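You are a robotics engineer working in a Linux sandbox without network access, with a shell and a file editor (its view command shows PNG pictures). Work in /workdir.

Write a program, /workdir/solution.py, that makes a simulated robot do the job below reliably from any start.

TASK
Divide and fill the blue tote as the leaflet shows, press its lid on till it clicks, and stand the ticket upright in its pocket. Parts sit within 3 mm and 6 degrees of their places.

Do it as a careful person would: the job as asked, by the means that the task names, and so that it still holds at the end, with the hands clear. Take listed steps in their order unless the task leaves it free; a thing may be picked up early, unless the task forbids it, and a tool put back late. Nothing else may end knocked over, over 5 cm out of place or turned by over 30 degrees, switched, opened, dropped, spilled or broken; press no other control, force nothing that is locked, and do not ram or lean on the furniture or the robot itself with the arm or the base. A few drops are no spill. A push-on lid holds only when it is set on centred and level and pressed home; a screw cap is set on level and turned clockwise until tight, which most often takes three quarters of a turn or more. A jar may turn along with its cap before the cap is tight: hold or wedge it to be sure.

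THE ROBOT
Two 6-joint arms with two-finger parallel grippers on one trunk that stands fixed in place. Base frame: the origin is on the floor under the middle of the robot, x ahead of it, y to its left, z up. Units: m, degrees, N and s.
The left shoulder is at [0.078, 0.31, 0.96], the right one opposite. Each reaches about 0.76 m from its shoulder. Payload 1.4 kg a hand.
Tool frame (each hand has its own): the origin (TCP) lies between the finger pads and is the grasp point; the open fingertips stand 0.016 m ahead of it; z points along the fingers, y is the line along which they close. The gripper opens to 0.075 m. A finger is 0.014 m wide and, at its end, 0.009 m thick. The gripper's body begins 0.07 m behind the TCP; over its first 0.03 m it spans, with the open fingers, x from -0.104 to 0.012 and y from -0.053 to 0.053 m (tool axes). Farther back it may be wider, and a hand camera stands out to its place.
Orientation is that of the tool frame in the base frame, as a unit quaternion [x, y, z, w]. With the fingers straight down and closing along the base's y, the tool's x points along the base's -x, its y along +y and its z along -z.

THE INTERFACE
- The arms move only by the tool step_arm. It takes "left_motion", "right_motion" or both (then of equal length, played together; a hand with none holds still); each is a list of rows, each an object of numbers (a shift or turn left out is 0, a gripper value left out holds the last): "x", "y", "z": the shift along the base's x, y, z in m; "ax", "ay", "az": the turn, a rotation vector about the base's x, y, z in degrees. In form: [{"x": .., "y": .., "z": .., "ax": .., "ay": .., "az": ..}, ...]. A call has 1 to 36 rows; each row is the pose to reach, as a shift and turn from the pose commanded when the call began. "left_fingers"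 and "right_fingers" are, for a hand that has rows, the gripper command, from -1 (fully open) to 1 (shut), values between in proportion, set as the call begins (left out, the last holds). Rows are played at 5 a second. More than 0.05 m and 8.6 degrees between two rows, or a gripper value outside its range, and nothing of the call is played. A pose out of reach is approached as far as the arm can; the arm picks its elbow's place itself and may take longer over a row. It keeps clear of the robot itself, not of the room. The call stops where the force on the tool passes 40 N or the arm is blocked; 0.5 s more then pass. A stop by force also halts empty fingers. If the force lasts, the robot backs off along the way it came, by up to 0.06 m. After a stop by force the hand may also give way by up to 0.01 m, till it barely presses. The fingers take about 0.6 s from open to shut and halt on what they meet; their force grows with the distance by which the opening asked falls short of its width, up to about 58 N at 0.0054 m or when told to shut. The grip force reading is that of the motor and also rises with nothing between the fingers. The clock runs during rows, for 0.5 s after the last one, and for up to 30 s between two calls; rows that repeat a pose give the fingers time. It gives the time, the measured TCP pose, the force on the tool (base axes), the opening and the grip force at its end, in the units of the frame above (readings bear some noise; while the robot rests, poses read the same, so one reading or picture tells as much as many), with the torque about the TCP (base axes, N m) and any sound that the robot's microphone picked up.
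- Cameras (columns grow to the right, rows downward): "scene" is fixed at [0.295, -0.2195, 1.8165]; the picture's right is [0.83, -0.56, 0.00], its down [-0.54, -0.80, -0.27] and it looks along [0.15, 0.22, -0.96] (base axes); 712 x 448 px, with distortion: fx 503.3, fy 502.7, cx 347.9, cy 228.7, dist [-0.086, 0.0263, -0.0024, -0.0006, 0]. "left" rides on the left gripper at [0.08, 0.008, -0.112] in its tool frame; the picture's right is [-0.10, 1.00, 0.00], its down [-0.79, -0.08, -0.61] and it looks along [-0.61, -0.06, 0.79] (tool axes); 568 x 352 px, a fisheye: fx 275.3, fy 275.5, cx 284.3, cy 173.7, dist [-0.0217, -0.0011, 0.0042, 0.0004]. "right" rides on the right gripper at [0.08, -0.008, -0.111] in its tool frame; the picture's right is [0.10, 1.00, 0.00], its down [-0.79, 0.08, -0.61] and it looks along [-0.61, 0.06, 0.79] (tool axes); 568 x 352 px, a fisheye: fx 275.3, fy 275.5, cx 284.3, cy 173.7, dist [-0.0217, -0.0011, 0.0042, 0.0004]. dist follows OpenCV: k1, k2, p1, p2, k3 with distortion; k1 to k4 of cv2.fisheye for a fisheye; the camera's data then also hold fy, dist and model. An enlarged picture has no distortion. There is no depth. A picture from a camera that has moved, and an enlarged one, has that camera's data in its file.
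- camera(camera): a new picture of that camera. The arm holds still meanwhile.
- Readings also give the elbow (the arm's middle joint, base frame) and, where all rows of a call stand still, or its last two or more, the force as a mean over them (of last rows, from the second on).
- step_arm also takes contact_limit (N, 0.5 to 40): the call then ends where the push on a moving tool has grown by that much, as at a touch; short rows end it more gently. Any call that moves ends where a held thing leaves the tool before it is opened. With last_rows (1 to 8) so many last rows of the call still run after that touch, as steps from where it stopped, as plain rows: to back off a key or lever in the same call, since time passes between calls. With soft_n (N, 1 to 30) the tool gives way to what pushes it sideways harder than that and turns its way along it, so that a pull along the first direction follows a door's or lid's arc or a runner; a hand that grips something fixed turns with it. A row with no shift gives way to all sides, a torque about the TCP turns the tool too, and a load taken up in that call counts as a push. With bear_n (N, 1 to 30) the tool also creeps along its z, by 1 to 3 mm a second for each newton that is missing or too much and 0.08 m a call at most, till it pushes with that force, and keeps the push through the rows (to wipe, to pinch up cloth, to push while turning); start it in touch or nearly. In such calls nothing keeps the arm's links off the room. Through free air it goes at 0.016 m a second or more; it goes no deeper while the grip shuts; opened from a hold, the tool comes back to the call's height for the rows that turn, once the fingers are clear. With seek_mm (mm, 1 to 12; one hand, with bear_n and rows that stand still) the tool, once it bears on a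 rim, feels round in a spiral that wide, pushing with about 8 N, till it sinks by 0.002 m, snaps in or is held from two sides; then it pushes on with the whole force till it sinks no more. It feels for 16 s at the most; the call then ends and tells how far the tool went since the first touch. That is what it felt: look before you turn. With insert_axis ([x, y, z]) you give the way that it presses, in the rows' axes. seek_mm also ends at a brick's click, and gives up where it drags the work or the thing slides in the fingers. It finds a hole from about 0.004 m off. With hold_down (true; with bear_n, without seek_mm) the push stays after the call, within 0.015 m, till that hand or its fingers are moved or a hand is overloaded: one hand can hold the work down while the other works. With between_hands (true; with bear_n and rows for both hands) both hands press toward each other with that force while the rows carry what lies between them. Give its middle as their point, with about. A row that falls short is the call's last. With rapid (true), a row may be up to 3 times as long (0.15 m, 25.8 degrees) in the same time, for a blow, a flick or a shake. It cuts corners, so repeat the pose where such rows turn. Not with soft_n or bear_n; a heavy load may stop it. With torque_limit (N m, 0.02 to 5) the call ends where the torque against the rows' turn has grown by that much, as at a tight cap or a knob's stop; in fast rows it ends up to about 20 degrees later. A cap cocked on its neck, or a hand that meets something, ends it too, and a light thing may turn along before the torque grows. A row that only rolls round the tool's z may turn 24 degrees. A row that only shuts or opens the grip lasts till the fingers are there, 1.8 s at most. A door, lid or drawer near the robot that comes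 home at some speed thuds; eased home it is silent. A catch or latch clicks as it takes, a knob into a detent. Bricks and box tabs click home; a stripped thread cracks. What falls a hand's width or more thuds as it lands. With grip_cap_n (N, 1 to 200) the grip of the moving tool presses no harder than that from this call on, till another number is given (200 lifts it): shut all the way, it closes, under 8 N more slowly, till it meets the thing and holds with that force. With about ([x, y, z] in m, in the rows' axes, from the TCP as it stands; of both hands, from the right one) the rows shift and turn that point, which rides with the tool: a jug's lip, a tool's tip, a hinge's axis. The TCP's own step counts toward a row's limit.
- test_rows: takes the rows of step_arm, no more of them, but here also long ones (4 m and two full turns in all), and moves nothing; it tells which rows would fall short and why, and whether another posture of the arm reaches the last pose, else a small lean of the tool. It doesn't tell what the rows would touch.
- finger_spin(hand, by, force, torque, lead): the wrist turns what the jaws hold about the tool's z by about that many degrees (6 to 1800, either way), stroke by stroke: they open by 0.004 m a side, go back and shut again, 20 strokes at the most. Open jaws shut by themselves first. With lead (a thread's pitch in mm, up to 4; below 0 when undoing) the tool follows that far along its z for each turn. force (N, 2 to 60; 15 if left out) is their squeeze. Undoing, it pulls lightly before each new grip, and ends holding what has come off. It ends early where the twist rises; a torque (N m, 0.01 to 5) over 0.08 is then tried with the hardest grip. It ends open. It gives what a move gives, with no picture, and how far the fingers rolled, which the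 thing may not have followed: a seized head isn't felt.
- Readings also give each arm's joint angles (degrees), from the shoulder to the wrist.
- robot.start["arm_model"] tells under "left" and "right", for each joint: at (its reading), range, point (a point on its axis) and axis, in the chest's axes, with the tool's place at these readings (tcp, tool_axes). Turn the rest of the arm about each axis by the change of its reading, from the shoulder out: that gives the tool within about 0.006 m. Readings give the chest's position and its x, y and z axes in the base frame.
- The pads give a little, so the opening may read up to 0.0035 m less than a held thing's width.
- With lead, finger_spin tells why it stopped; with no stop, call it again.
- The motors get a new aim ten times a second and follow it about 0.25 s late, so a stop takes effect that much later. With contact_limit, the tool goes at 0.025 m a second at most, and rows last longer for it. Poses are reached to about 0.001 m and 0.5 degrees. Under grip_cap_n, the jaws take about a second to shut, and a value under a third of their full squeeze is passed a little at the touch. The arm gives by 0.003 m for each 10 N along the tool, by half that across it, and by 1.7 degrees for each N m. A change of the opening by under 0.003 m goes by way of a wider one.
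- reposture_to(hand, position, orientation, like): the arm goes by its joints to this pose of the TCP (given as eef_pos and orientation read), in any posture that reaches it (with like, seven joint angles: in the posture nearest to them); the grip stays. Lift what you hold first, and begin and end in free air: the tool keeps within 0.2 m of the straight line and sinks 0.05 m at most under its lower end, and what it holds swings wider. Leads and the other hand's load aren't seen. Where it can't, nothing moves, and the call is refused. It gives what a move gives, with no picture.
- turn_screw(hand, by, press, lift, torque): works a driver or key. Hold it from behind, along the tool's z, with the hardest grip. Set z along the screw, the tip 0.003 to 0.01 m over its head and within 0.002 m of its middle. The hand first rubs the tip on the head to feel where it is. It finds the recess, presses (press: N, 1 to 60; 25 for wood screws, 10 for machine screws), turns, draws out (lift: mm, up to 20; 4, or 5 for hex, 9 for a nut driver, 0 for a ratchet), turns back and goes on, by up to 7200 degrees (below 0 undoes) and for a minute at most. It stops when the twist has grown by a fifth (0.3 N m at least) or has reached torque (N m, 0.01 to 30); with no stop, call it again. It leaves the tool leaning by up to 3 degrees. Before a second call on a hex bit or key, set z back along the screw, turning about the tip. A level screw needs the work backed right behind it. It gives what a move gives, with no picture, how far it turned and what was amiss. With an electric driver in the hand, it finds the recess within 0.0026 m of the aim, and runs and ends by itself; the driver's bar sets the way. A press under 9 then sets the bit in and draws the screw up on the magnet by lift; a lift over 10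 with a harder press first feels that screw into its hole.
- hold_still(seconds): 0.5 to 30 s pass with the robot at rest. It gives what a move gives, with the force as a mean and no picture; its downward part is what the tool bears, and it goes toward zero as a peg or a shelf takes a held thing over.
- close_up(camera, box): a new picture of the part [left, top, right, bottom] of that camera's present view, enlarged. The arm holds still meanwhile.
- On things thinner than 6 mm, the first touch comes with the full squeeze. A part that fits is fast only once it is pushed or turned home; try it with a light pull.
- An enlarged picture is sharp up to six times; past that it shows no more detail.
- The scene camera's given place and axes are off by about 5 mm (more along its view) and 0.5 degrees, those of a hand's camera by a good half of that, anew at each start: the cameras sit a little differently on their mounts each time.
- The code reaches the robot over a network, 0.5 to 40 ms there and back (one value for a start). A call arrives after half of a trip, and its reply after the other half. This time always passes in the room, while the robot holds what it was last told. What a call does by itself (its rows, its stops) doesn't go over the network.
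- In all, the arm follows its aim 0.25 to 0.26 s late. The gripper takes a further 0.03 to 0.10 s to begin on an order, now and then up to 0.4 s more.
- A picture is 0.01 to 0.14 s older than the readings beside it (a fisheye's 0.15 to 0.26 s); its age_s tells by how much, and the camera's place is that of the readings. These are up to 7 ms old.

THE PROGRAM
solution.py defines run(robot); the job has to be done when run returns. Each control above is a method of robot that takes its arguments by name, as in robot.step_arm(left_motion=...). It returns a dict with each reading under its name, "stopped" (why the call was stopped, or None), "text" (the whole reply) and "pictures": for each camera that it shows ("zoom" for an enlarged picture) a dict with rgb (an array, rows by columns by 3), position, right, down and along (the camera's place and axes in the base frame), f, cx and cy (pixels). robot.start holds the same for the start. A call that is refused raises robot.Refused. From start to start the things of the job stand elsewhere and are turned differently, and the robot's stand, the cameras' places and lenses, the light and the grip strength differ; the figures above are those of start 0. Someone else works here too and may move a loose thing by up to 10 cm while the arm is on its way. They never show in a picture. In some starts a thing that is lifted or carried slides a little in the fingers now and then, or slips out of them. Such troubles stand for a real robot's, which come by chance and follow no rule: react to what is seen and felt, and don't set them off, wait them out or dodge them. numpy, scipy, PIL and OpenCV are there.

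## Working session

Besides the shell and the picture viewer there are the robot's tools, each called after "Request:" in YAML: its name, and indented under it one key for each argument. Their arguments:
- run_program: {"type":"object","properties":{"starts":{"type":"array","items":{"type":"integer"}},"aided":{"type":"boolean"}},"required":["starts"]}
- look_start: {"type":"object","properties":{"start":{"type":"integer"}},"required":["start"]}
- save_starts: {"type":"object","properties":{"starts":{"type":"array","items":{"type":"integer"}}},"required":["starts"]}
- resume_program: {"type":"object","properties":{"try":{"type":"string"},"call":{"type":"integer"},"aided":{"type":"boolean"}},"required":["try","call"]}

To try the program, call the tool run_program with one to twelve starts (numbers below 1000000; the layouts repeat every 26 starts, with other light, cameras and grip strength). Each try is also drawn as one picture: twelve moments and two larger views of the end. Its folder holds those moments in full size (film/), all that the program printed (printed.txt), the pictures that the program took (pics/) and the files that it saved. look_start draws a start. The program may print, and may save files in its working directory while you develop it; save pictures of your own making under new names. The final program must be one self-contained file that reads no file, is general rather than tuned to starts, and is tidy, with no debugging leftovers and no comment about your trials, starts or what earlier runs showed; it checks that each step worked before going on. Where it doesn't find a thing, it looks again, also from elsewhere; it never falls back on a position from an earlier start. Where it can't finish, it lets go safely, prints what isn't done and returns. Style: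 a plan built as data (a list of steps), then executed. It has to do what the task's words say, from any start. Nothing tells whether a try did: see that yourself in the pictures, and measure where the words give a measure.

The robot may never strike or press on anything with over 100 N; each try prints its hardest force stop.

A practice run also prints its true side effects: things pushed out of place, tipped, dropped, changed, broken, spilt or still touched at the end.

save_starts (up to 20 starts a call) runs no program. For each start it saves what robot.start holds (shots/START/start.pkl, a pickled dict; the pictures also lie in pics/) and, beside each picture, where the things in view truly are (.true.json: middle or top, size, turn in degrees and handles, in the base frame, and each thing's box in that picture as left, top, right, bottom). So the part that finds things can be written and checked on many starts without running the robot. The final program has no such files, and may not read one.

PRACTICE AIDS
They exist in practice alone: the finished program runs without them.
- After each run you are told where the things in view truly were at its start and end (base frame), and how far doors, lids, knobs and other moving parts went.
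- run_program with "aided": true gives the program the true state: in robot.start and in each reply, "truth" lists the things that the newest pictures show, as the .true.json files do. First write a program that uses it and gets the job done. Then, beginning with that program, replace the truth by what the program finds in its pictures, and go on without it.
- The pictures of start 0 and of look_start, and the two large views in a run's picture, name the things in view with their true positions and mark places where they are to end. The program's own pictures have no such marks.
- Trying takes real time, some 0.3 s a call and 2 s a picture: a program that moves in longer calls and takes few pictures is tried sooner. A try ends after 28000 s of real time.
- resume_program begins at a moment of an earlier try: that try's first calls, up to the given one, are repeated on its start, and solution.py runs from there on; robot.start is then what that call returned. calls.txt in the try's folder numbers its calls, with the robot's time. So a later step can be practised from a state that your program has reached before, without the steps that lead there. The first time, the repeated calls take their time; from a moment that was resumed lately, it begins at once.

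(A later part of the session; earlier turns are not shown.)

```bash
cd /workdir/dev; ls; wc -l src/*; cat build.sh; cat src/a_head.py src/b_geom.py src/c_shapes.py
```

```text
006_start18.pkl
006_start2.pkl
009_start14.pkl
a.py
a2.py
a3.py
a4.py
a5.py
a6.py
build.sh
core.py
devtail.py
dv.py
e1.py
ed.py
k0.py
lay.py
leaf.py
lint.py
mont.py
p1.py
plot.py
r1.py
r2.py
r3.py
r4.py
r5.py
r6.py
r7.py
r8.py
r9.py
rp.py
s1.py
s2.py
src
src_v1
src_v2
src_v3
t1.py
t10.py
t11.py
t12.py
t13.py
t14.py
t15.py
t16.py
t17.py
t2.py
t3.py
t4.py
t5.py
t6.py
t7.py
t8.py
t9.py
toteviews.pkl
v0.py
x1.py
x10.py
x11.py
x12.py
x13.py
x14.py
x2.py
x3.py
x4.py
x5.py
x6.py
x7.py
x8.py
x9.py
xa.py
xbase.py
   13 src/a_head.py
   93 src/b_geom.py
  151 src/c_shapes.py
  232 src/d_vision.py
  155 src/e_arm.py
   71 src/f_world.py
  140 src/g_scene.py
   70 src/h_plan.py
  263 src/i_work.py
  191 src/j_job.py
   39 src/k_run.py
 1418 total
cd /workdir; if [ -z "$1" ]; then cat dev/src/[a-y]_*.py > solution.py; else cat dev/src/[a-y]_*.py dev/devtail.py dev/$1 > solution.py; fi; python3 -c "import ast;ast.parse(open('solution.py').read())"; wc -l solution.py
"""Divide and fill the blue tote, press its lid on and stand the ticket in its pocket.

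Lengths are in millimetres and angles in degrees; poses are 4x4 matrices.
"""
import functools
import itertools

import cv2
import numpy as np
from scipy.optimize import least_squares
from scipy.spatial.transform import Rotation


# ---------------------------------------------------------------- poses and kinematics

def shift(x=0.0, y=0.0, z=0.0):
    pose = np.eye(4)
    pose[:3, 3] = x, y, z
    return pose


def twist(vector):
    """The pose of a shift and a rotation vector."""
    pose = shift(*vector[:3])
    pose[:3, :3] = cv2.Rodrigues(np.radians(np.array(vector[3:], float)))[0]
    return pose


def untwist(pose):
    return np.r_[pose[:3, 3], Rotation.from_matrix(pose[:3, :3]).as_rotvec(degrees=True)]


def turn(axis, angle):
    i, j = {"x": (1, 2), "y": (2, 0), "z": (0, 1)}[axis]
    pose = np.eye(4)
    pose[i, i] = pose[j, j] = np.cos(np.radians(angle))
    pose[j, i] = np.sin(np.radians(angle))
    pose[i, j] = -pose[j, i]
    return pose


def inverse(pose):
    result = np.eye(4)
    result[:3, :3] = pose[:3, :3].T
    result[:3, 3] = -pose[:3, :3].T @ pose[:3, 3]
    return result


def place(pose, points):
    return np.asarray(points, float) @ pose[:3, :3].T + pose[:3, 3]


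def bearing(vector):
    return np.degrees(np.arctan2(vector[1], vector[0]))


def wrap(angle):
    return (angle + 180) % 360 - 180


def tilt_of(pose):
    return np.degrees(np.arccos(np.clip(pose[2, 2], -1, 1)))


def standing(x, y, z, yaw=0.0):
    return shift(x, y, z) @ turn("z", yaw)


def pointing(heading, tilt=0.0, lean=0.0):
    """Fingers down, the camera looking along `heading`; `tilt` raises the fingers that way."""
    return turn("z", heading) @ turn("y", -tilt) @ turn("x", lean) @ turn("y", 180)


UPPER_ARM, FOREARM, ELBOW_BEND, WRIST, HAND, HAND_OFFSET, SHOULDER = 264, 252.24, 13.76, 74, 166, 44.6, 20
JOINT_LOW = np.array([-148, -15, 34, -88, 2, -118])
JOINT_HIGH = np.array([173, 118, 150, 88, 178, 118])


def arm_base(sign):
    return np.array([60.0, 300.0 * sign, 960.0])


def forward(sign, q):
    """The tool's pose at six joint angles; sign is 1 for the left arm and -1 for the right."""
    return (shift(*arm_base(sign)) @ turn("z", -sign * q[0]) @ shift(SHOULDER)
            @ turn("y", q[1]) @ shift(z=UPPER_ARM) @ turn("y", q[2] - ELBOW_BEND) @ shift(z=FOREARM)
            @ turn("y", q[3] + ELBOW_BEND) @ shift(z=WRIST) @ turn("x", sign * (90 - q[4]))
            @ turn("z", -sign * q[5]) @ shift(HAND_OFFSET, 0, HAND))


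def backward(sign, pose):
    """The joint angles for a pose; the elbow is straight where the pose is too far away."""
    wrist = place(pose, [-HAND_OFFSET, 0, -HAND]) - arm_base(sign)
    swing = bearing(wrist)
    hand = turn("z", -swing) @ pose
    pitch = np.degrees(np.arctan2(hand[0, 2], hand[2, 2])) % 360
    yaw = -np.degrees(np.arcsin(np.clip(hand[1, 2], -1, 1)))
    roll = bearing((turn("x", -yaw) @ turn("y", -pitch) @ hand)[:, 0])
    out = np.hypot(*wrist[:2]) - SHOULDER - WRIST * np.sin(np.radians(pitch))
    up = wrist[2] - WRIST * np.cos(np.radians(pitch))
    bend = np.arccos(np.clip((out**2 + up**2 - UPPER_ARM**2 - FOREARM**2) / (2 * UPPER_ARM * FOREARM), -1, 1))
    lift = np.degrees(np.arctan2(out, up) - np.arctan2(FOREARM * np.sin(bend), UPPER_ARM + FOREARM * np.cos(bend)))
    elbow = np.degrees(bend) + ELBOW_BEND
    return np.array([-sign * swing, lift, elbow, pitch - lift - elbow, 90 - sign * yaw, -sign * roll])


# ---------------------------------------------------------------- the things' shapes

TABLE, MAT = 740.0, 743.0


class Blocks:
    """A body of boxes (x0, x1, y0, y1, z0, z1) with rounded edges; the first box holds its top face."""

    def __init__(self, name, colour, boxes, bevel, corner=1.5):
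        self.name, self.colour, self.bevel = name, colour, bevel
        boxes = np.array(boxes, float)
        self.low, self.high = boxes[:, 0::2], boxes[:, 1::2]
        self.height = self.high[0, 2]
        samples = []
        for low, high in zip(self.low, self.high):
            for axis, side1, side2 in itertools.product(range(3), (-1, 1), (-1, 1)):
                along, normal1, normal2 = np.roll(np.eye(3), -axis, 0) * [[1], [side1], [side2]]
                middle = (low + high + (high - low) * (normal1 + normal2)) / 2
                half = (high - low)[axis] / 2 - corner
                for step in np.linspace(-half, half, max(0, int(half) + 1)):
                    point = middle + along * step
                    beside = point + 0.1 * np.array([normal1 + normal2, normal1 - normal2, normal2 - normal1])
                    if self.distance(beside).min() > 0:
                        samples.append([point, along, normal1, normal2])
        self.edges = np.array(samples).transpose(1, 0, 2)

    def distance(self, points):
        outside = np.maximum(self.low - points[:, None], points[:, None] - self.high)
        return (np.linalg.norm(np.maximum(outside, 0), axis=2) + np.minimum(outside.max(2), 0)).min(1)

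    def hides(self, eye, points):
        ray = (eye - points)[:, None] + 1e-9
        near, far = (self.low - points[:, None]) / ray, (self.high - points[:, None]) / ray
        enter, leave = np.minimum(near, far).max(2), np.maximum(near, far).min(2)
        return ((leave > np.maximum(enter, 0)) & (enter < 1)).any(1)

    def outline(self, eye):
        """Points of the contour as seen from `eye`, with its direction and its outward direction."""
        points, along, normal1, normal2 = self.edges
        sight = eye - points
        outward = np.cross(along, sight)
        outward *= (np.sign((outward * (normal1 + normal2)).sum(1)) / np.linalg.norm(outward, axis=1))[:, None]
        keep = ((sight * normal1).sum(1) > 0) != ((sight * normal2).sum(1) > 0)
        keep[keep] = ~self.hides(eye, (points + 0.2 * (normal1 + normal2))[keep])
        return (points + self.bevel * (outward - normal1 - normal2))[keep], along[keep], outward[keep]

    def top_edge(self, every=5):
        """Points on the edge of the top face, with their outward directions."""
        points, along, normal1, normal2 = self.edges
        keep = (points[:, 2] == self.height) & (normal1[:, 2] + normal2[:, 2] > 0) & (along[:, 2] == 0)
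        return points[keep][::every], (normal1 + normal2)[keep][::every] * [1, 1, 0]


class Comb(Blocks):
    """A slotted block, known by the edges of its top face alone."""

    def outline(self, eye):
        points, outward = self.top_edge(2)
        return points, np.cross([0, 0, 1], outward), outward


class Tube:
    """An open tube that stands on its origin."""
    height = 60.0

    def __init__(self, name, colour, radius, wall):
        self.name, self.colour, self.radius, self.wall = name, colour, radius, wall
        angles = np.radians(np.arange(0, 360, 7.5))
        self.spokes = np.c_[np.cos(angles), np.sin(angles), 0 * angles]
        self.toppled = shift(-30, 0, radius) @ turn("y", 90)

    def distance(self, points):
        outside = np.c_[np.hypot(*points[:, :2].T) - self.radius, abs(points[:, 2] - 30) - 30]
        return np.linalg.norm(np.maximum(outside, 0), axis=1) + np.minimum(outside.max(1), 0)

    def hides(self, eye, points):
        ray = eye - points
        ends = np.sort((np.array([[0.0], [self.height]]) - points[:, 2]) / (ray[:, 2] + 1e-9), axis=0).clip(0, 1)
        nearest = (-(points * ray)[:, :2].sum(1) / ((ray[:, :2] ** 2).sum(1) + 1e-9)).clip(*ends)
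        return (ends[1] > ends[0]) & (np.hypot(*(points + ray * nearest[:, None])[:, :2].T) < self.radius)

    def outline(self, eye):
        rim, normals = self.top_edge(1)
        near = self.spokes[self.spokes @ eye > self.radius * 1.2]
        points, outward = [], []
        for z, up in (0, -1), (self.height, 1):
            facing = (eye[2] - z) * up > 0
            points.append((rim * [1, 1, 0] if facing else near * self.radius) + [0, 0, z])
            outward.append(normals if facing else near + [0, 0, up])
        for side in (-1, 1):
            angle = np.radians(bearing(eye)) + side * np.arccos(min(1, self.radius / np.hypot(*eye[:2])))
            spoke = np.tile([np.cos(angle), np.sin(angle), 0], (24, 1))
            points.append(spoke * self.radius + np.outer(np.linspace(3, 57, 24), [0, 0, 1]))
            outward.append(spoke)
        points, outward = np.vstack(points), np.vstack(outward)
        along = np.cross([0, 0, 1], outward)
        along[-48:] = 0, 0, 1
        return points, along, outward

    def top_edge(self, every=2):
        spokes = self.spokes[::every]
        points = np.vstack([spokes * self.radius, spokes * (self.radius - self.wall)])
        return points + [0, 0, self.height], np.vstack([spokes, -spokes])


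def slotted(name, colour, half, slots, low, high):
    """A divider, 3 thick and 38 high, with two slots from `low` to `high`."""
    ends = [-half] + [slot + side for slot in slots for side in (-1.85, 1.85)] + [half]
    tabs = [(x0, x1, -1.5, 1.5, 0, 38) for x0, x1 in zip(ends[::2], ends[1::2])]
    spine = (-half, half, -1.5, 1.5) + ((high, 38) if high < 38 else (0, low))
    return Blocks(name, colour, tabs + [spine], 0.5, 2.5)


POCKET = [(-37, 37, -62.5, -57.5, 0, 22), (-37, -33, -68, -57.5, 0, 22), (33, 37, -68, -57.5, 0, 22),
          (-37, -27, -68, -65.5, 0, 22), (27, 37, -68, -65.5, 0, 22), (-37, 37, -68, -65.5, 0, 8),
          (-37, 37, -68, -57.5, 0, 4)]
TOTE = Blocks("tote", "blue", [(-66, 66, -57.5, -54.5, 0, 44), (-66, 66, 54.5, 57.5, 0, 44), (-66, -63, -57.5, 57.5, 0, 44),
                               (63, 66, -57.5, 57.5, 0, 44), (-66, 66, -57.5, 57.5, 0, 4)] + POCKET, 0.85)
LID = Blocks("lid", "blue", [(-69.5, 69.5, -61, 61, 0, 32.2), (-32, 32, -6, 6, 32.2, 54)], 1.2)
CLOSED = Blocks("closed tote", "blue", [(-69.5, 69.5, -61, 61, 38, 70.2), (-32, 32, -6, 6, 70.2, 92),
                                        (-66, 66, -57.5, 57.5, 0, 38)] + POCKET, 1.1)
LONG = slotted("long divider", "grey", 62.5, (-21.5, 21.5), 19, 38)
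SHORT = slotted("short divider", "yellow", 54, (-24, 13), 0, 19)
TICKET = Blocks("ticket", "paper", [(-32, 32, -0.5, 0.5, 0, 44)], 0.1)
TEETH = [-92] + [slot + side for slot in range(-76, 77, 38) for side in (-1.6, 1.6)] + [92]
RACK = Comb("rack", "wood", [(-40, 40, y0, y1, -6, 11.5) for y0, y1 in zip(TEETH[::2], TEETH[1::2])], 0)
SLEEVE = Tube("red sleeve", "red", 18, 3.0)
FERRULE = Tube("chrome ferrule", "chrome", 15, 2.5)
SPACER = Tube("black tube", "black", 12.5, 2.5)


def hand_pieces(width, tip=0):
    """The corners of the hand's convex pieces in the tool frame, with fingers at least `tip` thick."""
    sections = [(16, -6, 2), (-10, -35, 6.5), (-25, -55, 12), (-62, -104, 25)]
    pieces = []
    for side, pair in itertools.product((-1, 1), zip(sections, sections[1:])):
        pieces.append([(x, side * (width / 2 + y), z) for z, back, thick in pair
                       for x in (6, back) for y in (0, max(thick, tip))])
    pieces.append([(x, y, z) for z in (-62, -100) for x in (12, -104) for y in (-53, 53)])
    return np.array(pieces, float)


@functools.cache
def hand_points(width):
    """Points all over the hand and its camera, in the tool frame."""
    camera = [(x, y, z) for x, z in ((93, -104), (109, -124), (73, -121), (90, -140)) for y in (-26, 26)]
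    ramps = [np.linspace([1, 0], [0, 1], count) for count in (6, 7, 3)]
    weights = np.einsum("ai,bj,ck->abcijk", *ramps).reshape(-1, 8)
    return np.vstack([weights @ piece for piece in list(hand_pieces(width, 9)) + [camera]])
```

```bash
cd /workdir/dev; cat src/d_vision.py src/e_arm.py
```

```text
# ---------------------------------------------------------------- finding things in pictures

def ramp(value, low, high):
    return np.clip((value - low) / (high - low), 0, 1)


def likeness(colour, rgb):
    """How well each pixel suits a thing of that colour, from 0 to 1."""
    red, green, blue = np.moveaxis(rgb, -1, 0)
    bright = np.maximum(np.maximum(red, green), blue)
    scale = bright + 15
    if colour == "blue":
        return ramp((blue - np.maximum(red, green)) / scale, 0.15, 0.35)
    if colour == "red":
        return ramp((red - np.maximum(green, blue)) / scale, 0.25, 0.45)
    if colour == "yellow":
        return ramp((np.minimum(red, green) - blue) / scale, 0.3, 0.45)
    if colour == "wood":
        return ramp((red - blue) / scale, 0.12, 0.22) * ramp((green - blue) / scale, 0.5, 0.4) * ramp(bright, 30, 90)
    plain = ramp((bright - np.minimum(np.minimum(red, green), blue)) / scale, 0.35, 0.2)
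    if colour == "grey":
        return plain * ramp((blue - red) / scale, -0.18, -0.06) * ramp(bright, 45, 75)
    if colour == "paper":
        return np.maximum(likeness("grey", rgb), ramp((green - np.maximum(red, blue)) / scale, 0.05, 0.2))
    if colour == "black":
        return plain * ramp(bright, 140, 95)
    return np.ones_like(bright)


def edge_strength(step, inside, outside):
    """How much a colour step looks like the border of a thing whose colour lies inside."""
    return step / (step + 10) * inside * (1 - 0.4 * outside)


def peaks(totals, grid, floor, yaws, count):
    """The standing poses with the highest totals, given for each yaw and grid point."""
    best, found = totals.max(0), []
    while len(found) < count and best.max() > 0.25:
        index = np.unravel_index(best.argmax(), best.shape)
        found.append(standing(*grid[index][:2], floor, yaws[totals[:, index[0], index[1]].argmax()]))
        best[np.linalg.norm(grid - grid[index], axis=2) < 20] = 0
    return found


class View:
    """An enlarged picture of a hand camera, with the part that the hands leave free."""

    def __init__(self, picture, arm, hands):
        self.arm, self.q = arm, arm.q
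        self.focal, self.centre = picture["f"], np.array([picture["cx"], picture["cy"]])
        self.rgb = cv2.GaussianBlur(picture["rgb"].astype(np.float32), (0, 0), 0.8)
        self.free = np.zeros(self.rgb.shape[:2], np.uint8)
        self.free[4:-4, 4:-4] = 1
        for hand in hands:
            for piece in hand_pieces(hand.width):
                pixels, depth = self.project(place(hand.pose, piece))
                if depth.min() > 5:
                    hull = cv2.convexHull(pixels.clip(-1e4, 1e4).astype(np.int32))
                    cv2.fillConvexPoly(self.free, hull, 0)
                    cv2.polylines(self.free, [hull], True, 0, int(4 * self.focal / max(depth.mean(), 120)) + 1)

    @property
    def eye(self):
        return self.arm.eye_at(self.q)

    def project(self, points):
        local = place(inverse(self.eye), points)
        return self.centre + self.focal * local[..., :2] / np.maximum(local[..., 2:], 1), local[..., 2]

    def sample(self, image, pixels, mode=cv2.INTER_LINEAR):
        return cv2.remap(image, pixels.astype(np.float32), None, mode)

    def shows(self, points):
        pixels, depth = self.project(points)
        free = self.sample(self.free, pixels.reshape(-1, *pixels.shape[-2:]), cv2.INTER_NEAREST)
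        return (depth > 20) & (free.reshape(depth.shape) > 0)

    def lattice(self, area, height, cell):
        """A level grid of points over as much of an area as the view shows."""
        def grid(low, high, step):
            return np.stack(np.meshgrid(*map(np.arange, low, high, (step, step)), height), -1)[:, :, 0]

        rough = grid(*area, 15).reshape(-1, 3)
        rough = rough[self.shows(rough), :2] if self.shows(rough).any() else rough[:1, :2]
        return grid(rough.min(0) - 15, rough.max(0) + 15, cell)

    def search(self, group, floor, area, yaws, cell, count):
        """Likely standing poses of a group within `area`, from the edge of its top face."""
        height = group[0][0].height
        group = [(shape, pose) for shape, pose in group if abs(shape.height - height) < 8]
        grid = self.lattice(area, floor + height, cell)
        seen = self.shows(grid)
        plan = self.sample(self.rgb, self.project(grid)[0])
        directions = [np.array([np.cos(a), np.sin(a)]) for a in np.arange(16) * np.pi / 8]
        slack = np.ones((3, 3) if len(yaws) > 1 else (1, 1), np.uint8)

        def moved(image, by):
            return cv2.warpAffine(image, np.float32([[1, 0, -by[0]], [0, 1, -by[1]]]), image.shape[1::-1],
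                                  borderMode=cv2.BORDER_REPLICATE)

        steps = [np.linalg.norm(moved(plan, way) - moved(plan, -way), axis=2) for way in directions[:8]]
        evidence = {}
        for colour in {shape.colour for shape, _ in group}:
            like = likeness(colour, plan)
            for k, way in enumerate(directions):
                strength = edge_strength(steps[k % 8], moved(like, -way), moved(like, way))
                evidence[colour, k] = np.pad(cv2.dilate(np.where(seen, strength, np.float32(0.15)), slack), 100)
        totals = np.zeros((len(yaws),) + seen.shape, np.float32)
        rows, columns = seen.shape
        for total, yaw in zip(totals, yaws):
            used = 0
            for shape, pose in group:
                pose = turn("z", yaw) @ pose
                points, normals = shape.top_edge()
                for point, normal in zip(place(pose, points), normals @ pose[:3, :3].T):
                    column, row = np.round(point[:2] / cell).astype(int) + 100
                    total += evidence[shape.colour, round(bearing(normal) / 22.5) % 16][row:row + rows, column:column + columns]
                used += len(points)
            total /= used
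        return peaks(totals, grid, floor, yaws, count)

    def search_toppled(self, tube, floor, area, count):
        """Likely places of a tube on its side, from the two lines and two arcs that bound it."""
        grid, yaws = self.lattice(area, floor + tube.radius, 3), np.arange(0, 180, 12)
        sight = self.eye[:3, 3] - grid
        totals = np.zeros((len(yaws),) + grid.shape[:2], np.float32)
        for total, yaw in zip(totals, yaws):
            axis = turn("z", yaw)[:3, 0]
            side = np.cross(axis, sight)
            side /= np.linalg.norm(side, axis=2, keepdims=True)
            front = np.cross(side, axis) * np.sign(sight @ axis)[..., None]
            border = [(along * axis + sign * tube.radius * side, sign * side) for along in (-20, 0, 20) for sign in (-1, 1)]
            for end, (across, bulge) in itertools.product((-1, 1), ((-0.5, 0.87), (0.5, 0.87))):
                spoke = across * side - end * bulge * front
                border.append((30 * end * axis + tube.radius * spoke, 0.6 * (end * axis + spoke)))
            for point, outward in border:
                inside, outside = (self.sample(self.rgb, self.project(grid + point + way * outward)[0]) for way in (-2.2, 2.2))
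                strength = edge_strength(np.linalg.norm(inside - outside, axis=2) / 2, *likeness(tube.colour, np.stack([inside, outside])))
                total += np.where(self.shows(grid + point), strength, 0.15) / len(border)
        return peaks(totals, grid, floor, yaws, count)

    def contour(self, group, pose, others):
        """The visible contour of a group: pixels, normals, colours and how the pose moves them."""
        eye = self.eye[:3, 3]
        bodies = [(shape, pose @ offset) for shape, offset in group] + list(others)
        parts, colours = [], []
        for index, (shape, at) in enumerate(bodies[:len(group)]):
            points, along, outward = shape.outline(place(inverse(at), eye))
            points, along, outward = place(at, points), along @ at[:3, :3].T, outward @ at[:3, :3].T
            keep = self.shows(points) if len(points) else np.zeros(0, bool)
            for other, there in bodies[:index] + bodies[index + 1:]:
                local = inverse(there)
                keep[keep] = ~other.hides(place(local, eye), place(local, points[keep]))
            parts.append(np.stack([points, along, outward])[:, keep])
            colours += [shape.colour] * keep.sum()
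        points, along, outward = np.concatenate(parts, axis=1)
        pixels, depth = self.project(points)
        tangent = self.project(points + 0.1 * along)[0] - pixels
        normal = tangent[:, ::-1] * [1, -1] / (np.linalg.norm(tangent, axis=1, keepdims=True) + 1e-12)
        normal *= np.sign(((self.project(points + 0.1 * outward)[0] - pixels) * normal).sum(1))[:, None]
        local = place(inverse(pose), points)
        slope = np.stack([((self.project(place(pose @ twist(step), local))[0] - pixels) * normal).sum(1) / 0.01
                          for step in 0.01 * np.eye(6)], 1)
        return pixels, normal, np.array(colours), slope, depth

    def edges(self, pixels, normal, colours, reach):
        """The strongest edges along each normal: their offsets in pixels and their strengths."""
        offsets = np.arange(-reach - 3, reach + 4)
        line = pixels[:, None] + offsets[None, :, None] * normal[:, None]
        across = (normal[:, ::-1] * [1, -1])[:, None]
        rgb = sum(self.sample(self.rgb, line + k * across) for k in (-1.5, 0, 1.5)) / 3
        like = np.zeros(rgb.shape[:2], np.float32)
        for colour in set(colours):
            like[colours == colour] = likeness(colour, rgb[colours == colour])
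        step = np.linalg.norm(rgb[:, 2:] - rgb[:, :-2], axis=2)
        before, peak, after = step[:, 1:-3], step[:, 2:-2], step[:, 3:-1]
        strength = edge_strength(peak, np.maximum(like[:, 1:-5], like[:, 2:-4]), like[:, 5:-1])
        strength *= (peak >= before) & (peak > after) & (self.sample(self.free, line[:, 3:-3], cv2.INTER_NEAREST) > 0)
        exact = offsets[3:-3] + 0.5 * (before - after) / np.minimum(before - 2 * peak + after, -1e-6)
        best = np.argsort(-strength, axis=1)[:, :6]
        return np.take_along_axis(exact, best, 1), np.take_along_axis(strength, best, 1)

    def fit(self, group, guess, spread, others=()):
        """Match a group's contour to the picture, from a guess with the given standard deviations."""
        random = np.random.default_rng(0)
        pose, prior = guess, np.diag(1 / np.square(np.array(spread, float)))
        scatter = np.linalg.inv(prior)
        for stage in range(4):
            pixels, normal, colours, slope, depth = self.contour(group, pose, others)
            if len(pixels) < 20:
                return Match(guess, prior, 0.0, len(pixels))
            blur = np.sqrt(((slope @ scatter) * slope).sum(1))
            offsets, strengths = self.edges(pixels, normal, colours, int(np.clip(2.5 * np.percentile(blur, 90), 4, 90)))
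            away = untwist(inverse(guess) @ pose)
            change = np.zeros(6)
            if stage < 2:
                some = slice(None, None, len(pixels) // 150 + 1)
                for _ in range(3):
                    width = np.maximum(0.4 * np.sqrt(((slope[some] @ scatter) * slope[some]).sum(1)), 1.2)[:, None]
                    trials = np.vstack([change, random.multivariate_normal(change, scatter, 400)])
                    miss = ((trials @ slope[some].T)[..., None] - offsets[some]) / width
                    merit = (strengths[some] / (1 + miss**2)).max(2).mean(1)
                    merit -= 0.004 * (((trials + away) @ prior) * (trials + away)).sum(1)
                    elite = trials[np.argsort(-merit)[:12]]
                    scatter = 0.2 * scatter + 0.6 * np.cov(elite.T)
                    change = elite[:3].mean(0)
            unit = np.maximum(0.25 * self.focal / depth, 0.8)
            for width in (3, 2, 1.5, 1, 1) if stage else ():
                miss = offsets - (slope @ change)[:, None]
                merit = strengths / (1 + (miss / (width * unit[:, None]))**2)**2
                pick = np.arange(len(pixels)), merit.argmax(1)
                weight = merit[pick] / (1.5 * unit)**2
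                information = slope.T @ (weight[:, None] * slope) + prior
                change += np.linalg.solve(information, slope.T @ (weight * miss[pick]) - prior @ (away + change))
            pose = pose @ twist(change)
            if stage:
                scatter = 9 * np.linalg.inv(information)
        return Match(pose, information, float(np.minimum(merit[pick] / 0.4, 1).mean()), len(pixels))


class Match:
    """A fitted pose, its information matrix, and the share of its contour points that lie on edges."""

    def __init__(self, pose, information, score, points):
        self.pose, self.information, self.score, self.points = pose, information, score, points
        self.merit = score * points / (points + 100)

    def flipped(self):
        signs = np.array([-1, -1, 1, -1, -1, 1])
        return Match(self.pose @ turn("z", 180), self.information * np.outer(signs, signs), self.score, self.points)


# ---------------------------------------------------------------- moving the arms

OPEN = 75.0
ROW_SHIFT, ROW_TURN = 42.0, 7.5
RUN_UP = np.array([1.5, 0, 2.0, 0, 2.0, 2.5])
SLACK = np.array([0, 1.1, 1.1, 0.9, 0, 0])


class Trouble(Exception):
    """A step didn't go as it should."""


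class Arm:
    """One arm. Its poses are those that the camera calibration takes for the true ones."""

    def __init__(self, robot, side):
        self.robot, self.side, self.sign = robot, side, 1 if side == "left" else -1
        self.lens = robot.start["pictures"][side]
        self.offset, self.heard = np.zeros(6), ""
        self.read(robot.start)
        self.aim = forward(self.sign, self.q)
        camera = shift(*1000 * np.array(self.lens["position"]))
        camera[:3, :3] = Rotation.from_matrix(np.transpose([self.lens[k] for k in ("right", "down", "along")])).as_matrix()
        tool = shift(*1000 * np.array(robot.start[side + "_eef_pos"]))
        tool[:3, :3] = Rotation.from_quat(robot.start[side + "_orientation"]).as_matrix()
        self.mount = self.nominal_mount = inverse(tool) @ camera
        self.target = self.pose

    def read(self, reply):
        self.reply, self.q = reply, np.delete(reply[self.side + "_joint angles"], 2)
        self.heard += str(reply.get("heard", ""))
        self.width = 1000 * reply[self.side + "_width"]

    @property
    def pose(self):
        return forward(self.sign, self.q + self.offset)

    def eye_at(self, q):
        return forward(self.sign, q + self.offset) @ self.mount

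    def joints(self, pose):
        return backward(self.sign, pose) - self.offset

    def margin(self, pose):
        """How many degrees the nearest joint stays from the end of its range."""
        q = self.joints(pose)
        return min((q - JOINT_LOW).min(), (JOINT_HIGH - q).min())

    def radial(self, point):
        return bearing(point[:3] - arm_base(self.sign))

    def within_reach(self, pose):
        """The pose, drawn towards the shoulder as far as the elbow needs."""
        way = turn("z", self.radial(pose[:, 3]))[:3, 0]
        for _ in range(100):
            q = self.joints(pose)
            if q[2] < JOINT_LOW[2]:
                pose = shift(*-3 * way) @ pose
            elif q[3] > JOINT_HIGH[3] - 2:
                pose = shift(*-2 * way[:2], -2) @ pose
            else:
                break
        return pose

    def play(self, path, width=None, **options):
        """Send a list of joint positions as rows; tell whether they were all played."""
        poses = [forward(self.sign, q) for start, end in zip([backward(self.sign, self.aim)] + path, path)
                 for q in self.rows_to(start, end, ROW_SHIFT + 5)]
        if width is not None:
            options[self.side + "_fingers"] = float(np.clip(1 - 2 * width / OPEN, -1, 1))
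        for first in range(0, len(poses), 20):
            rows = [dict(zip(("x", "y", "z", "ax", "ay", "az"),
                             map(float, np.r_[(pose - self.aim)[:3, 3] / 1000, untwist(pose @ inverse(self.aim))[3:]])))
                    for pose in poses[first:first + 20]]
            self.read(self.robot.step_arm(**{self.side + "_motion": rows}, **options))
            self.aim = poses[first + len(rows) - 1]
            if self.reply["stopped"] or "commanded pose now" in self.reply["text"]:
                self.aim, self.target = forward(self.sign, self.q), self.pose
                if self.reply["stopped"]:
                    raise Trouble(f"the {self.side} arm stopped: {self.reply['stopped']}")
                return False
        return True

    def rows_to(self, start, end, step=ROW_SHIFT):
        """Joint positions from `start` to `end`, evenly spaced, the height changing evenly too."""
        heights = forward(self.sign, start)[2, 3], forward(self.sign, end)[2, 3]
        for count in itertools.count(1):
            poses = [forward(self.sign, q) for q in np.linspace(start, end, count + 1)]
            moves = np.array([untwist(inverse(a) @ b) for a, b in zip(poses, poses[1:])])
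            if np.linalg.norm(moves[:, :3], axis=1).max() <= step and np.linalg.norm(moves[:, 3:], axis=1).max() <= ROW_TURN:
                break
        return [backward(self.sign, shift(z=max(0, z - pose[2, 3])) @ pose)
                for pose, z in zip(poses, np.linspace(*heights, count + 1))][1:-1] + [end]

    def move(self, *poses, step=ROW_SHIFT, rest=0, **options):
        """Go through the poses, pausing for a row at each corner and for `rest` rows at the end."""
        path = [backward(self.sign, self.aim)]
        for pose in poses:
            path += self.rows_to(path[-1], self.joints(pose), step)
            path.append(path[-1])
        self.target = poses[-1]
        return self.play(path[1:-1] + path[-1:] * rest, **options)

    def settle(self, pose, rise=30, **options):
        """Come down on a pose with every joint running its usual way, so that friction repeats."""
        end, above = self.joints(pose), self.joints(self.within_reach(shift(z=rise) @ pose))
        outside = np.maximum(above - RUN_UP * np.where(end - above > -0.3, 1, -1), JOINT_LOW - 2)
        path = [backward(self.sign, self.aim)]
        if self.target[2, 3] < pose[2, 3] + rise - 5:
            lifted = self.within_reach(shift(z=pose[2, 3] + rise - self.target[2, 3]) @ self.target)
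            path += self.rows_to(path[-1], self.joints(lifted))
            path.append(path[-1])
        path += self.rows_to(path[-1], outside) + [outside, (outside + above) / 2, above]
        path += self.rows_to(above, end, 11) + [end, end]
        self.target = pose
        if self.play(path[1:], **options) and np.linalg.norm((self.pose - pose)[:3, 3]) < 25:
            note("miss", self.q - end, end - above)
            miss = untwist(inverse(self.aim) @ forward(self.sign, self.q))
            trust = np.clip(abs(miss) / [3, 3, 3, 1.2, 1.2, 1.2], 0.3, 0.8)
            self.aim = self.aim @ twist(trust * miss)

    def lift(self, height, **options):
        """Rise straight up: the joints first take up their slack, so that they all start together."""
        start = self.joints(self.target)
        self.target = self.within_reach(shift(z=height) @ self.target)
        low = self.joints(self.within_reach(shift(z=min(height, 25)) @ forward(self.sign, start + self.offset)))
        slack = SLACK * np.clip((low - start) / 0.5, -1, 1)
        path = [start] + self.rows_to(start, low, 9) + self.rows_to(low, self.joints(self.target), 25)
        return self.play([backward(self.sign, self.aim)] + [q + slack for q in path + path[-1:]], **options)

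    def pressing(self, pose, depth):
        """The joint positions that make the springy arm push straight down at a pose."""
        q = self.joints(pose)
        lever = np.array([forward(self.sign, q + step)[2, 3] - forward(self.sign, q)[2, 3] for step in np.eye(6)])
        return q - depth * lever / (lever @ lever)

    def grip(self, width, force=200):
        self.play([backward(self.sign, self.aim)] * (3 if force == 200 else 7), width, grip_cap_n=force)

    def photograph(self, points):
        """An enlarged picture that holds the given points, as far as the camera sees them."""
        local = place(inverse(self.eye_at(self.q)), points)
        off_axis = np.hypot(local[:, 0], local[:, 1]) + 1e-9
        pixels = local[:, :2] * (self.lens["f"] * np.arctan2(off_axis, local[:, 2]) / off_axis)[:, None]
        pixels += self.lens["cx"], self.lens["cy"]
        low, high = pixels.min(0).clip([60, 0], [440, 190]), pixels.max(0).clip([120, 60], [508, 260])
        box = [int(v) for v in np.r_[low, np.maximum(high, low + 60)]]
        return self.robot.close_up(camera=self.side, box=box)["pictures"]["zoom"]

    def viewpoint(self, point, distance, heading, tilt, lean=0.0):
        """The tool pose from which the camera sees a point well clear of the fingers."""
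        pose = pointing(heading, tilt, lean)
        return shift(*(point[:3] - place(pose @ self.mount, distance * np.array([0, -0.29, 0.96])))) @ pose
```

```bash
cd /workdir/dev; cat src/f_world.py src/g_scene.py src/h_plan.py
```

```text
# ---------------------------------------------------------------- what stands where

class Thing:
    """A thing that stands by itself, or is fixed to a base: the rack, the tote or an arm."""

    def __init__(self, shape, pose, base=None):
        self.shape, self.name = shape, shape.name
        self.in_place, self.tries = False, 0
        self.put(pose, base)

    def put(self, pose, base=None):
        self.base, self.local = base, pose if base is None else inverse(base.pose) @ pose

    @property
    def pose(self):
        return self.local if self.base is None else self.base.pose @ self.local

    @property
    def position(self):
        return self.pose[:3, 3]


def alone(shape):
    return [(shape, np.eye(4))]


def levelled(pose, floor):
    return standing(*pose[:2, 3], floor, bearing(pose[:, 0]))


def apart(first, second):
    return np.hypot(*(first - second)[:2, 3])


def clearance(points, bodies):
    """The least distance between some points and some (shape, pose) pairs."""
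    return min((shape.distance(place(inverse(pose), points)).min() for shape, pose in bodies), default=np.inf)


def calibrate(sightings):
    """Set the arms' joint offsets and camera mounts so that the sightings agree and stand level.

    A sighting is a view, the match found in it, the thing seen and the height it stands on.
    """
    arms = list({view.arm: 0 for view, _, _, _ in sightings})
    floors = {thing: floor for _, _, thing, floor in sightings}
    starts = {thing: levelled(thing.pose, floor) for thing, floor in floors.items()}
    play = np.array([0.25, 0.12, 0.12, 0.12, 0.15, 0.15])
    seen = []
    for view, match, thing, _ in sightings:
        relative = inverse(view.eye) @ match.pose
        sway = np.transpose([untwist(inverse(match.pose) @ view.arm.eye_at(view.q + step) @ relative) for step in np.diag(play)])
        noise = 4 * np.linalg.inv(match.information) + sway @ sway.T + np.diag([0.3, 0.3, 0.3, 0.1, 0.1, 0.1])**2
        seen.append((view, relative, thing, np.linalg.inv(np.linalg.cholesky(noise))))
    spread = np.r_[np.tile([1.5] * 6 + [2.0] * 3 + [0.3] * 3, len(arms)),
                   np.ravel([[50, 50, 1.5, 0.8, 0.8, 20] if thing.shape is TOTE else [50, 50, 0.3, 0.1, 0.1, 20] for thing in starts])]

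    def residuals(scaled):
        values = (scaled * spread).reshape(-1, 6)
        for arm, offset, mount in zip(arms, values[0::2], values[1::2]):
            arm.offset, arm.mount = offset, arm.nominal_mount @ twist(mount)
        poses = {thing: start @ twist(value) for (thing, start), value in zip(starts.items(), values[2 * len(arms):])}
        errors = [weight @ untwist(inverse(poses[thing]) @ view.eye @ relative) for view, relative, thing, weight in seen]
        for thing, pose in poses.items():
            thing.put(pose)
        return np.concatenate([error / (1 + error @ error / 25)**0.25 for error in errors] + [scaled])

    errors = residuals(least_squares(residuals, np.zeros(len(spread)), max_nfev=15).x)
    note("chi", np.linalg.norm(errors[:6 * len(seen)].reshape(-1, 6), axis=1), [arm.offset for arm in arms])


AREA = np.array([[180.0, -520.0], [860.0, 580.0]])
ROUGH, NEAR, CLOSE = (5, 5, 10, 2.5, 2.5, 3), (6, 6, 4, 1, 1, 3), (2, 2, 2, 0.7, 0.7, 1)
RACK_FLOOR = TABLE + 6
RACKED = [(SHORT, 38), (SHORT, 76), (LONG, -38), (LONG, 0), (TICKET, -76)]
TUBES, PLATES = (SLEEVE, FERRULE, SPACER), (LONG, SHORT, TICKET)
ALL_ROUND = (0, 0, 290), (60, 15, 290), (0, 38, 320), (-60, 15, 290)


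def around(point, size, height=30):
    return point[:3] + np.array(list(itertools.product((-size, size), (-size, size), (0, height))))


class Scene:
    """The two arms and what they have seen of the things on the table."""

    def __init__(self, robot):
        self.left, self.right = self.arms = Arm(robot, "left"), Arm(robot, "right")
        self.tote = self.lid = self.rack = self.tote_home = self.rack_home = None
        self.things = []
        self.lanes = itertools.cycle((200, 130, 270))

    def view(self, arm, points):
        return View(arm.photograph(points), arm, self.arms)

    def group(self, thing):
        """The shapes by which a thing is found, the one that gives the top face first."""
        parts = [(part.shape, part.local) for part in self.things if part.base is thing and thing is self.rack]
        return parts + alone(thing.shape) if len(parts) > 2 else alone(thing.shape) + parts

    def others(self, thing):
        return [(other.shape, other.pose) for other in self.things
                if other is not thing and not (thing is self.rack and other.base is thing)]

    def park(self, arm):
        parked = shift(280, 380 * arm.sign, 1010) @ pointing(0)
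        if apart(arm.target, parked) > 1:
            arm.move(arm.within_reach(shift(z=max(0, 930 - arm.target[2, 3])) @ arm.target), parked)

    def call(self, arm):
        """Make room for an arm."""
        self.park(self.right if arm is self.left else self.left)

    def sweep(self):
        """Pictures of the whole table from above, each time from other places."""
        views, sideways = [], next(self.lanes)
        for arm, (x, z, tilt, near, far) in itertools.product(self.arms, ((240, 1125, 2, 230, 520), (270, 1190, 22, 430, 800))):
            self.call(arm)
            pose = pointing(0, tilt)
            pose = shift(*np.array([x, sideways * arm.sign, z]) - (pose @ arm.mount)[:3, 3]) @ pose
            arm.settle(arm.within_reach(pose), rise=5, width=0)
            for sides in (-80, 260), (170, 520):
                views.append(self.view(arm, list(itertools.product((near, far), np.multiply(sides, arm.sign), [770]))))
        return views

    def circle(self, arm, point, sides, size=95):
        """Pictures of a point from several sides, each given as a swing, a tilt and a distance; more slanted if it is far."""
        views = []
        self.call(arm)
        for swing, tilt, distance in sides:
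            poses = [arm.viewpoint(point, distance + 2 * more, arm.radial(point) + swing, tilt + more) for more in range(0, 40, 5)]
            for pose in poses + [arm.within_reach(poses[0])]:
                if arm.margin(pose) >= 0 and pose[2, 3] > 880 and np.hypot(*(pose[:3, 3] - arm_base(arm.sign))[:2]) > 170:
                    arm.settle(pose, rise=15, width=0)
                    views.append(self.view(arm, around(point, size)))
                    break
        return views

    def spot(self, views, group, floor, area=AREA, others=()):
        """Every place where the views may show a group, as (view, match), the best first."""
        (shape, offset), found = group[0], []
        spread = (3, 3, 4, 1.5, 1.5, 5) if shape in TUBES else ROUGH
        for view in views:
            if tilt_of(offset) > 45:
                poses = view.search_toppled(shape, floor, area, 6)
            elif shape in TUBES:
                poses = view.search(group, floor, area, [0], 1.5, 5)
            else:
                poses = view.search(group, floor, area, np.arange(0, 360 if shape in PLATES else 180, 5), 2.5, 2)
            for pose, flip in itertools.product(poses, (0, 180) if shape in (TOTE, CLOSED, RACK) else (0,)):
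                found.append((view, view.fit(group, pose @ turn("z", flip), spread, others)))
        return sorted((pair for pair in found if pair[1].score > 0.4), key=lambda pair: -pair[1].merit)

    def confirm(self, views, thing, floor):
        """The sightings of the tote or the lid, turned the way that most of the views favour."""
        found = self.spot(views, alone(thing.shape), floor, thing.position[:2] + [[-120], [120]], self.others(thing))
        found = [(view, match) for view, match in found
                 if match.score > 0.72 and match.points > 200 and apart(match.pose, thing.pose) < 50]
        if not found:
            raise Trouble(f"the {thing.name} isn't seen clearly")
        folds = 1 if thing.shape is TOTE else 2

        def turned(match, lead):
            return wrap(bearing(match.pose[:, 0]) - bearing(lead.pose[:, 0]))

        best = max(([(view, match) for view, match in found if abs(wrap(folds * turned(match, lead))) < 10 * folds]
                    for _, lead in found), key=lambda agreeing: sum(match.score for _, match in agreeing))
        thing.put(best[0][1].pose)
        return [(view, match.flipped() if abs(turned(match, best[0][1])) > 90 else match, thing, floor) for view, match in best]

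    def note_tubes(self, views):
        """Take the standing tubes from the views, forgetting those noted before."""
        self.things = [thing for thing in self.things if thing.shape not in TUBES or thing.base]
        bodies = self.others(None)
        found = [(match.merit + 0.1 * (shape is SLEEVE), shape, view, match) for shape in TUBES
                 for view, match in self.spot(views, alone(shape), TABLE, AREA, bodies)
                 if match.points > 110 and clearance([match.pose[:3, 3] + [0, 0, 10]], bodies) > 8]
        found.sort(key=lambda entry: -entry[0])
        while found:
            same = [entry for entry in found if apart(entry[3].pose, found[0][3].pose) < 28]
            found = [entry for entry in found if entry not in same]
            shape = max(TUBES, key=lambda shape: sum(merit**3 for merit, kind, _, _ in same if kind is shape))
            if sum(thing.shape is shape for thing in self.things) < 3:
                poses = [match.pose for _, kind, _, match in same if kind is shape]
                self.things.append(Thing(shape, standing(*np.median(poses, 0)[:2, 3], TABLE)))

    def survey(self):
        """Find every thing, and calibrate the arms on the tote and the lid."""
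        views = self.sweep()
        pairs = [(tote, lid) for (_, tote), (_, lid) in itertools.product(
            self.spot(views, alone(TOTE), MAT), self.spot(views, alone(LID), TABLE)) if apart(tote.pose, lid.pose) > 115]
        if not pairs:
            raise Trouble("the tote and its lid aren't in sight")
        tote, lid = max(pairs, key=lambda pair: pair[0].merit + pair[1].merit)
        self.tote, self.lid = self.things = [Thing(TOTE, levelled(tote.pose, MAT)), Thing(LID, levelled(lid.pose, TABLE))]
        close = []
        for arm in self.right, self.left:
            close += self.circle(arm, self.lid.position, [(0, 25, 300)]) + self.circle(arm, self.tote.position, ALL_ROUND)
        calibrate(self.confirm(views + close, self.tote, MAT) + self.confirm(views + close, self.lid, TABLE))
        racks = self.spot(views, [(shape, shift(y=y)) for shape, y in RACKED] + alone(RACK), RACK_FLOOR, AREA, self.others(None))
        if not racks:
            raise Trouble("the rack with the dividers isn't in sight")
        self.rack = Thing(RACK, levelled(racks[0][1].pose, RACK_FLOOR))
        self.things += [self.rack] + [Thing(shape, self.rack.pose @ shift(y=y), self.rack) for shape, y in RACKED]
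        self.tote_home, self.rack_home = self.tote.pose, self.rack.pose
        self.note_tubes(views)
        for _ in range(2):
            if sum(thing.shape in TUBES for thing in self.things) < 9:
                note("FEW", [thing.name for thing in self.things])
                views += self.sweep()
                self.note_tubes(views)


# ---------------------------------------------------------------- choosing grips

class Hold:
    """Where the tool sits on a thing, how wide the thing is there, and how far the fingers open for it."""

    def __init__(self, pose, width, opening, cost=0.0):
        self.pose, self.width, self.opening, self.cost = pose, width, opening, cost


def tip_at(x, y, z, heading, tilt):
    """The tool pose that puts the middle of the fingertips at a point."""
    return shift(x, y, z) @ pointing(heading, tilt) @ shift(z=-16)


def holds(shape, toppled=False):
    """The ways to hold a thing; those of a toppled tube lean enough to stand it up."""
    if shape in TUBES:
        tilts = (-52, -45, 52, 58) if toppled else range(22, 60, 6)
        return [Hold(tip_at(6.5 * sine, 0, 46 + 3 * abs(sine), 0, tilt), 2 * shape.radius, 2 * shape.radius + 22, abs(tilt - 22) / 25)
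                for tilt, sine in zip(tilts, np.sin(np.radians(tilts)))]
    if shape is LID:
        return [Hold(tip_at(0, 0, 40, heading, tilt), width, min(width + 22, OPEN), cost + abs(tilt - 28) / 25)
                for heading, width, cost in ((90, 64, 0), (0, 12, 2)) for tilt in range(22, 56, 6)]
    if shape is TOTE:
        return [Hold(shift(x, y) @ turn("z", heading + flip) @ tip_at(-6, 0, 30, 0, 0), 3, 24)
                for x, y, heading in ((0, 56, 0), (64.5, -5.5, 90), (-64.5, -5.5, 90)) for flip in (0, 180)]
    if shape is TICKET:
        return [Hold(tip_at(0, 2.0, 29, 90, 0), 64, OPEN)]
    middle, depth = (0, 15) if shape is LONG else (-5.5, 12)
    return [Hold(shift(middle) @ turn("z", flip) @ tip_at(-7 + tilt / 5, 0, shape.height - depth, 0, tilt),
                 3, 24, abs(tilt - 10) / 25) for flip in (0, 180) for tilt in range(-20, 50, 10)]


def symmetries(shape):
    return [turn("z", angle) for angle in range(0, 360, 15 if shape in TUBES else 180 if shape in (LONG, LID, TICKET) else 360)]


class Grip:
    """A way of taking a thing to a goal."""

    def __init__(self, cost, arm, thing, hold, start, end):
        self.cost, self.arm, self.thing, self.hold, self.start, self.end = cost, arm, thing, hold, start, end

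    def is_firm(self):
        """Whether the opening suits the thing, the pads giving a little."""
        return max(self.hold.width - 4, 0.7) < self.arm.width < self.hold.width + 2


def effort(arm, pose, width, obstacles):
    """How awkward a tool pose is: infinite where it is out of reach or touches something."""
    margin = min(arm.margin(pose), arm.margin(shift(z=20) @ pose))
    if margin < 0 or abs(pose[2, 1]) > 0.2:
        return np.inf
    points = place(pose, hand_points(width))
    points = points[points[:, 2] < 830]
    room = min(14, points[:, 2].min() - TABLE, clearance(points, [(shape, at) for shape, at in obstacles if apart(at, pose) < 260]))
    return 6 / (margin + 4) + 16 / (room + 3) + abs(arm.joints(pose)[5]) / 150 if room > 1.5 else np.inf


def best_grip(arms, thing, goal, obstacles):
    """The easiest way for one of the arms to take a thing to a goal."""
    grips, ends, toppled = [], symmetries(thing.shape), tilt_of(thing.pose) > 45
    starts = ends + [way @ shift(z=thing.shape.height) @ turn("x", 180) for way in ends if toppled]
    for arm, hold in itertools.product(arms, holds(thing.shape, toppled)):
        picks = [effort(arm, thing.pose @ way @ hold.pose, hold.opening, obstacles) for way in starts]
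        puts = [effort(arm, goal @ way @ hold.pose, hold.width + 3, obstacles) for way in ends] if min(picks) < np.inf else picks
        grips.append(Grip(hold.cost + min(picks) + min(puts), arm, thing, hold, starts[np.argmin(picks)], ends[np.argmin(puts)]))
    return min(grips, key=lambda grip: grip.cost)
```

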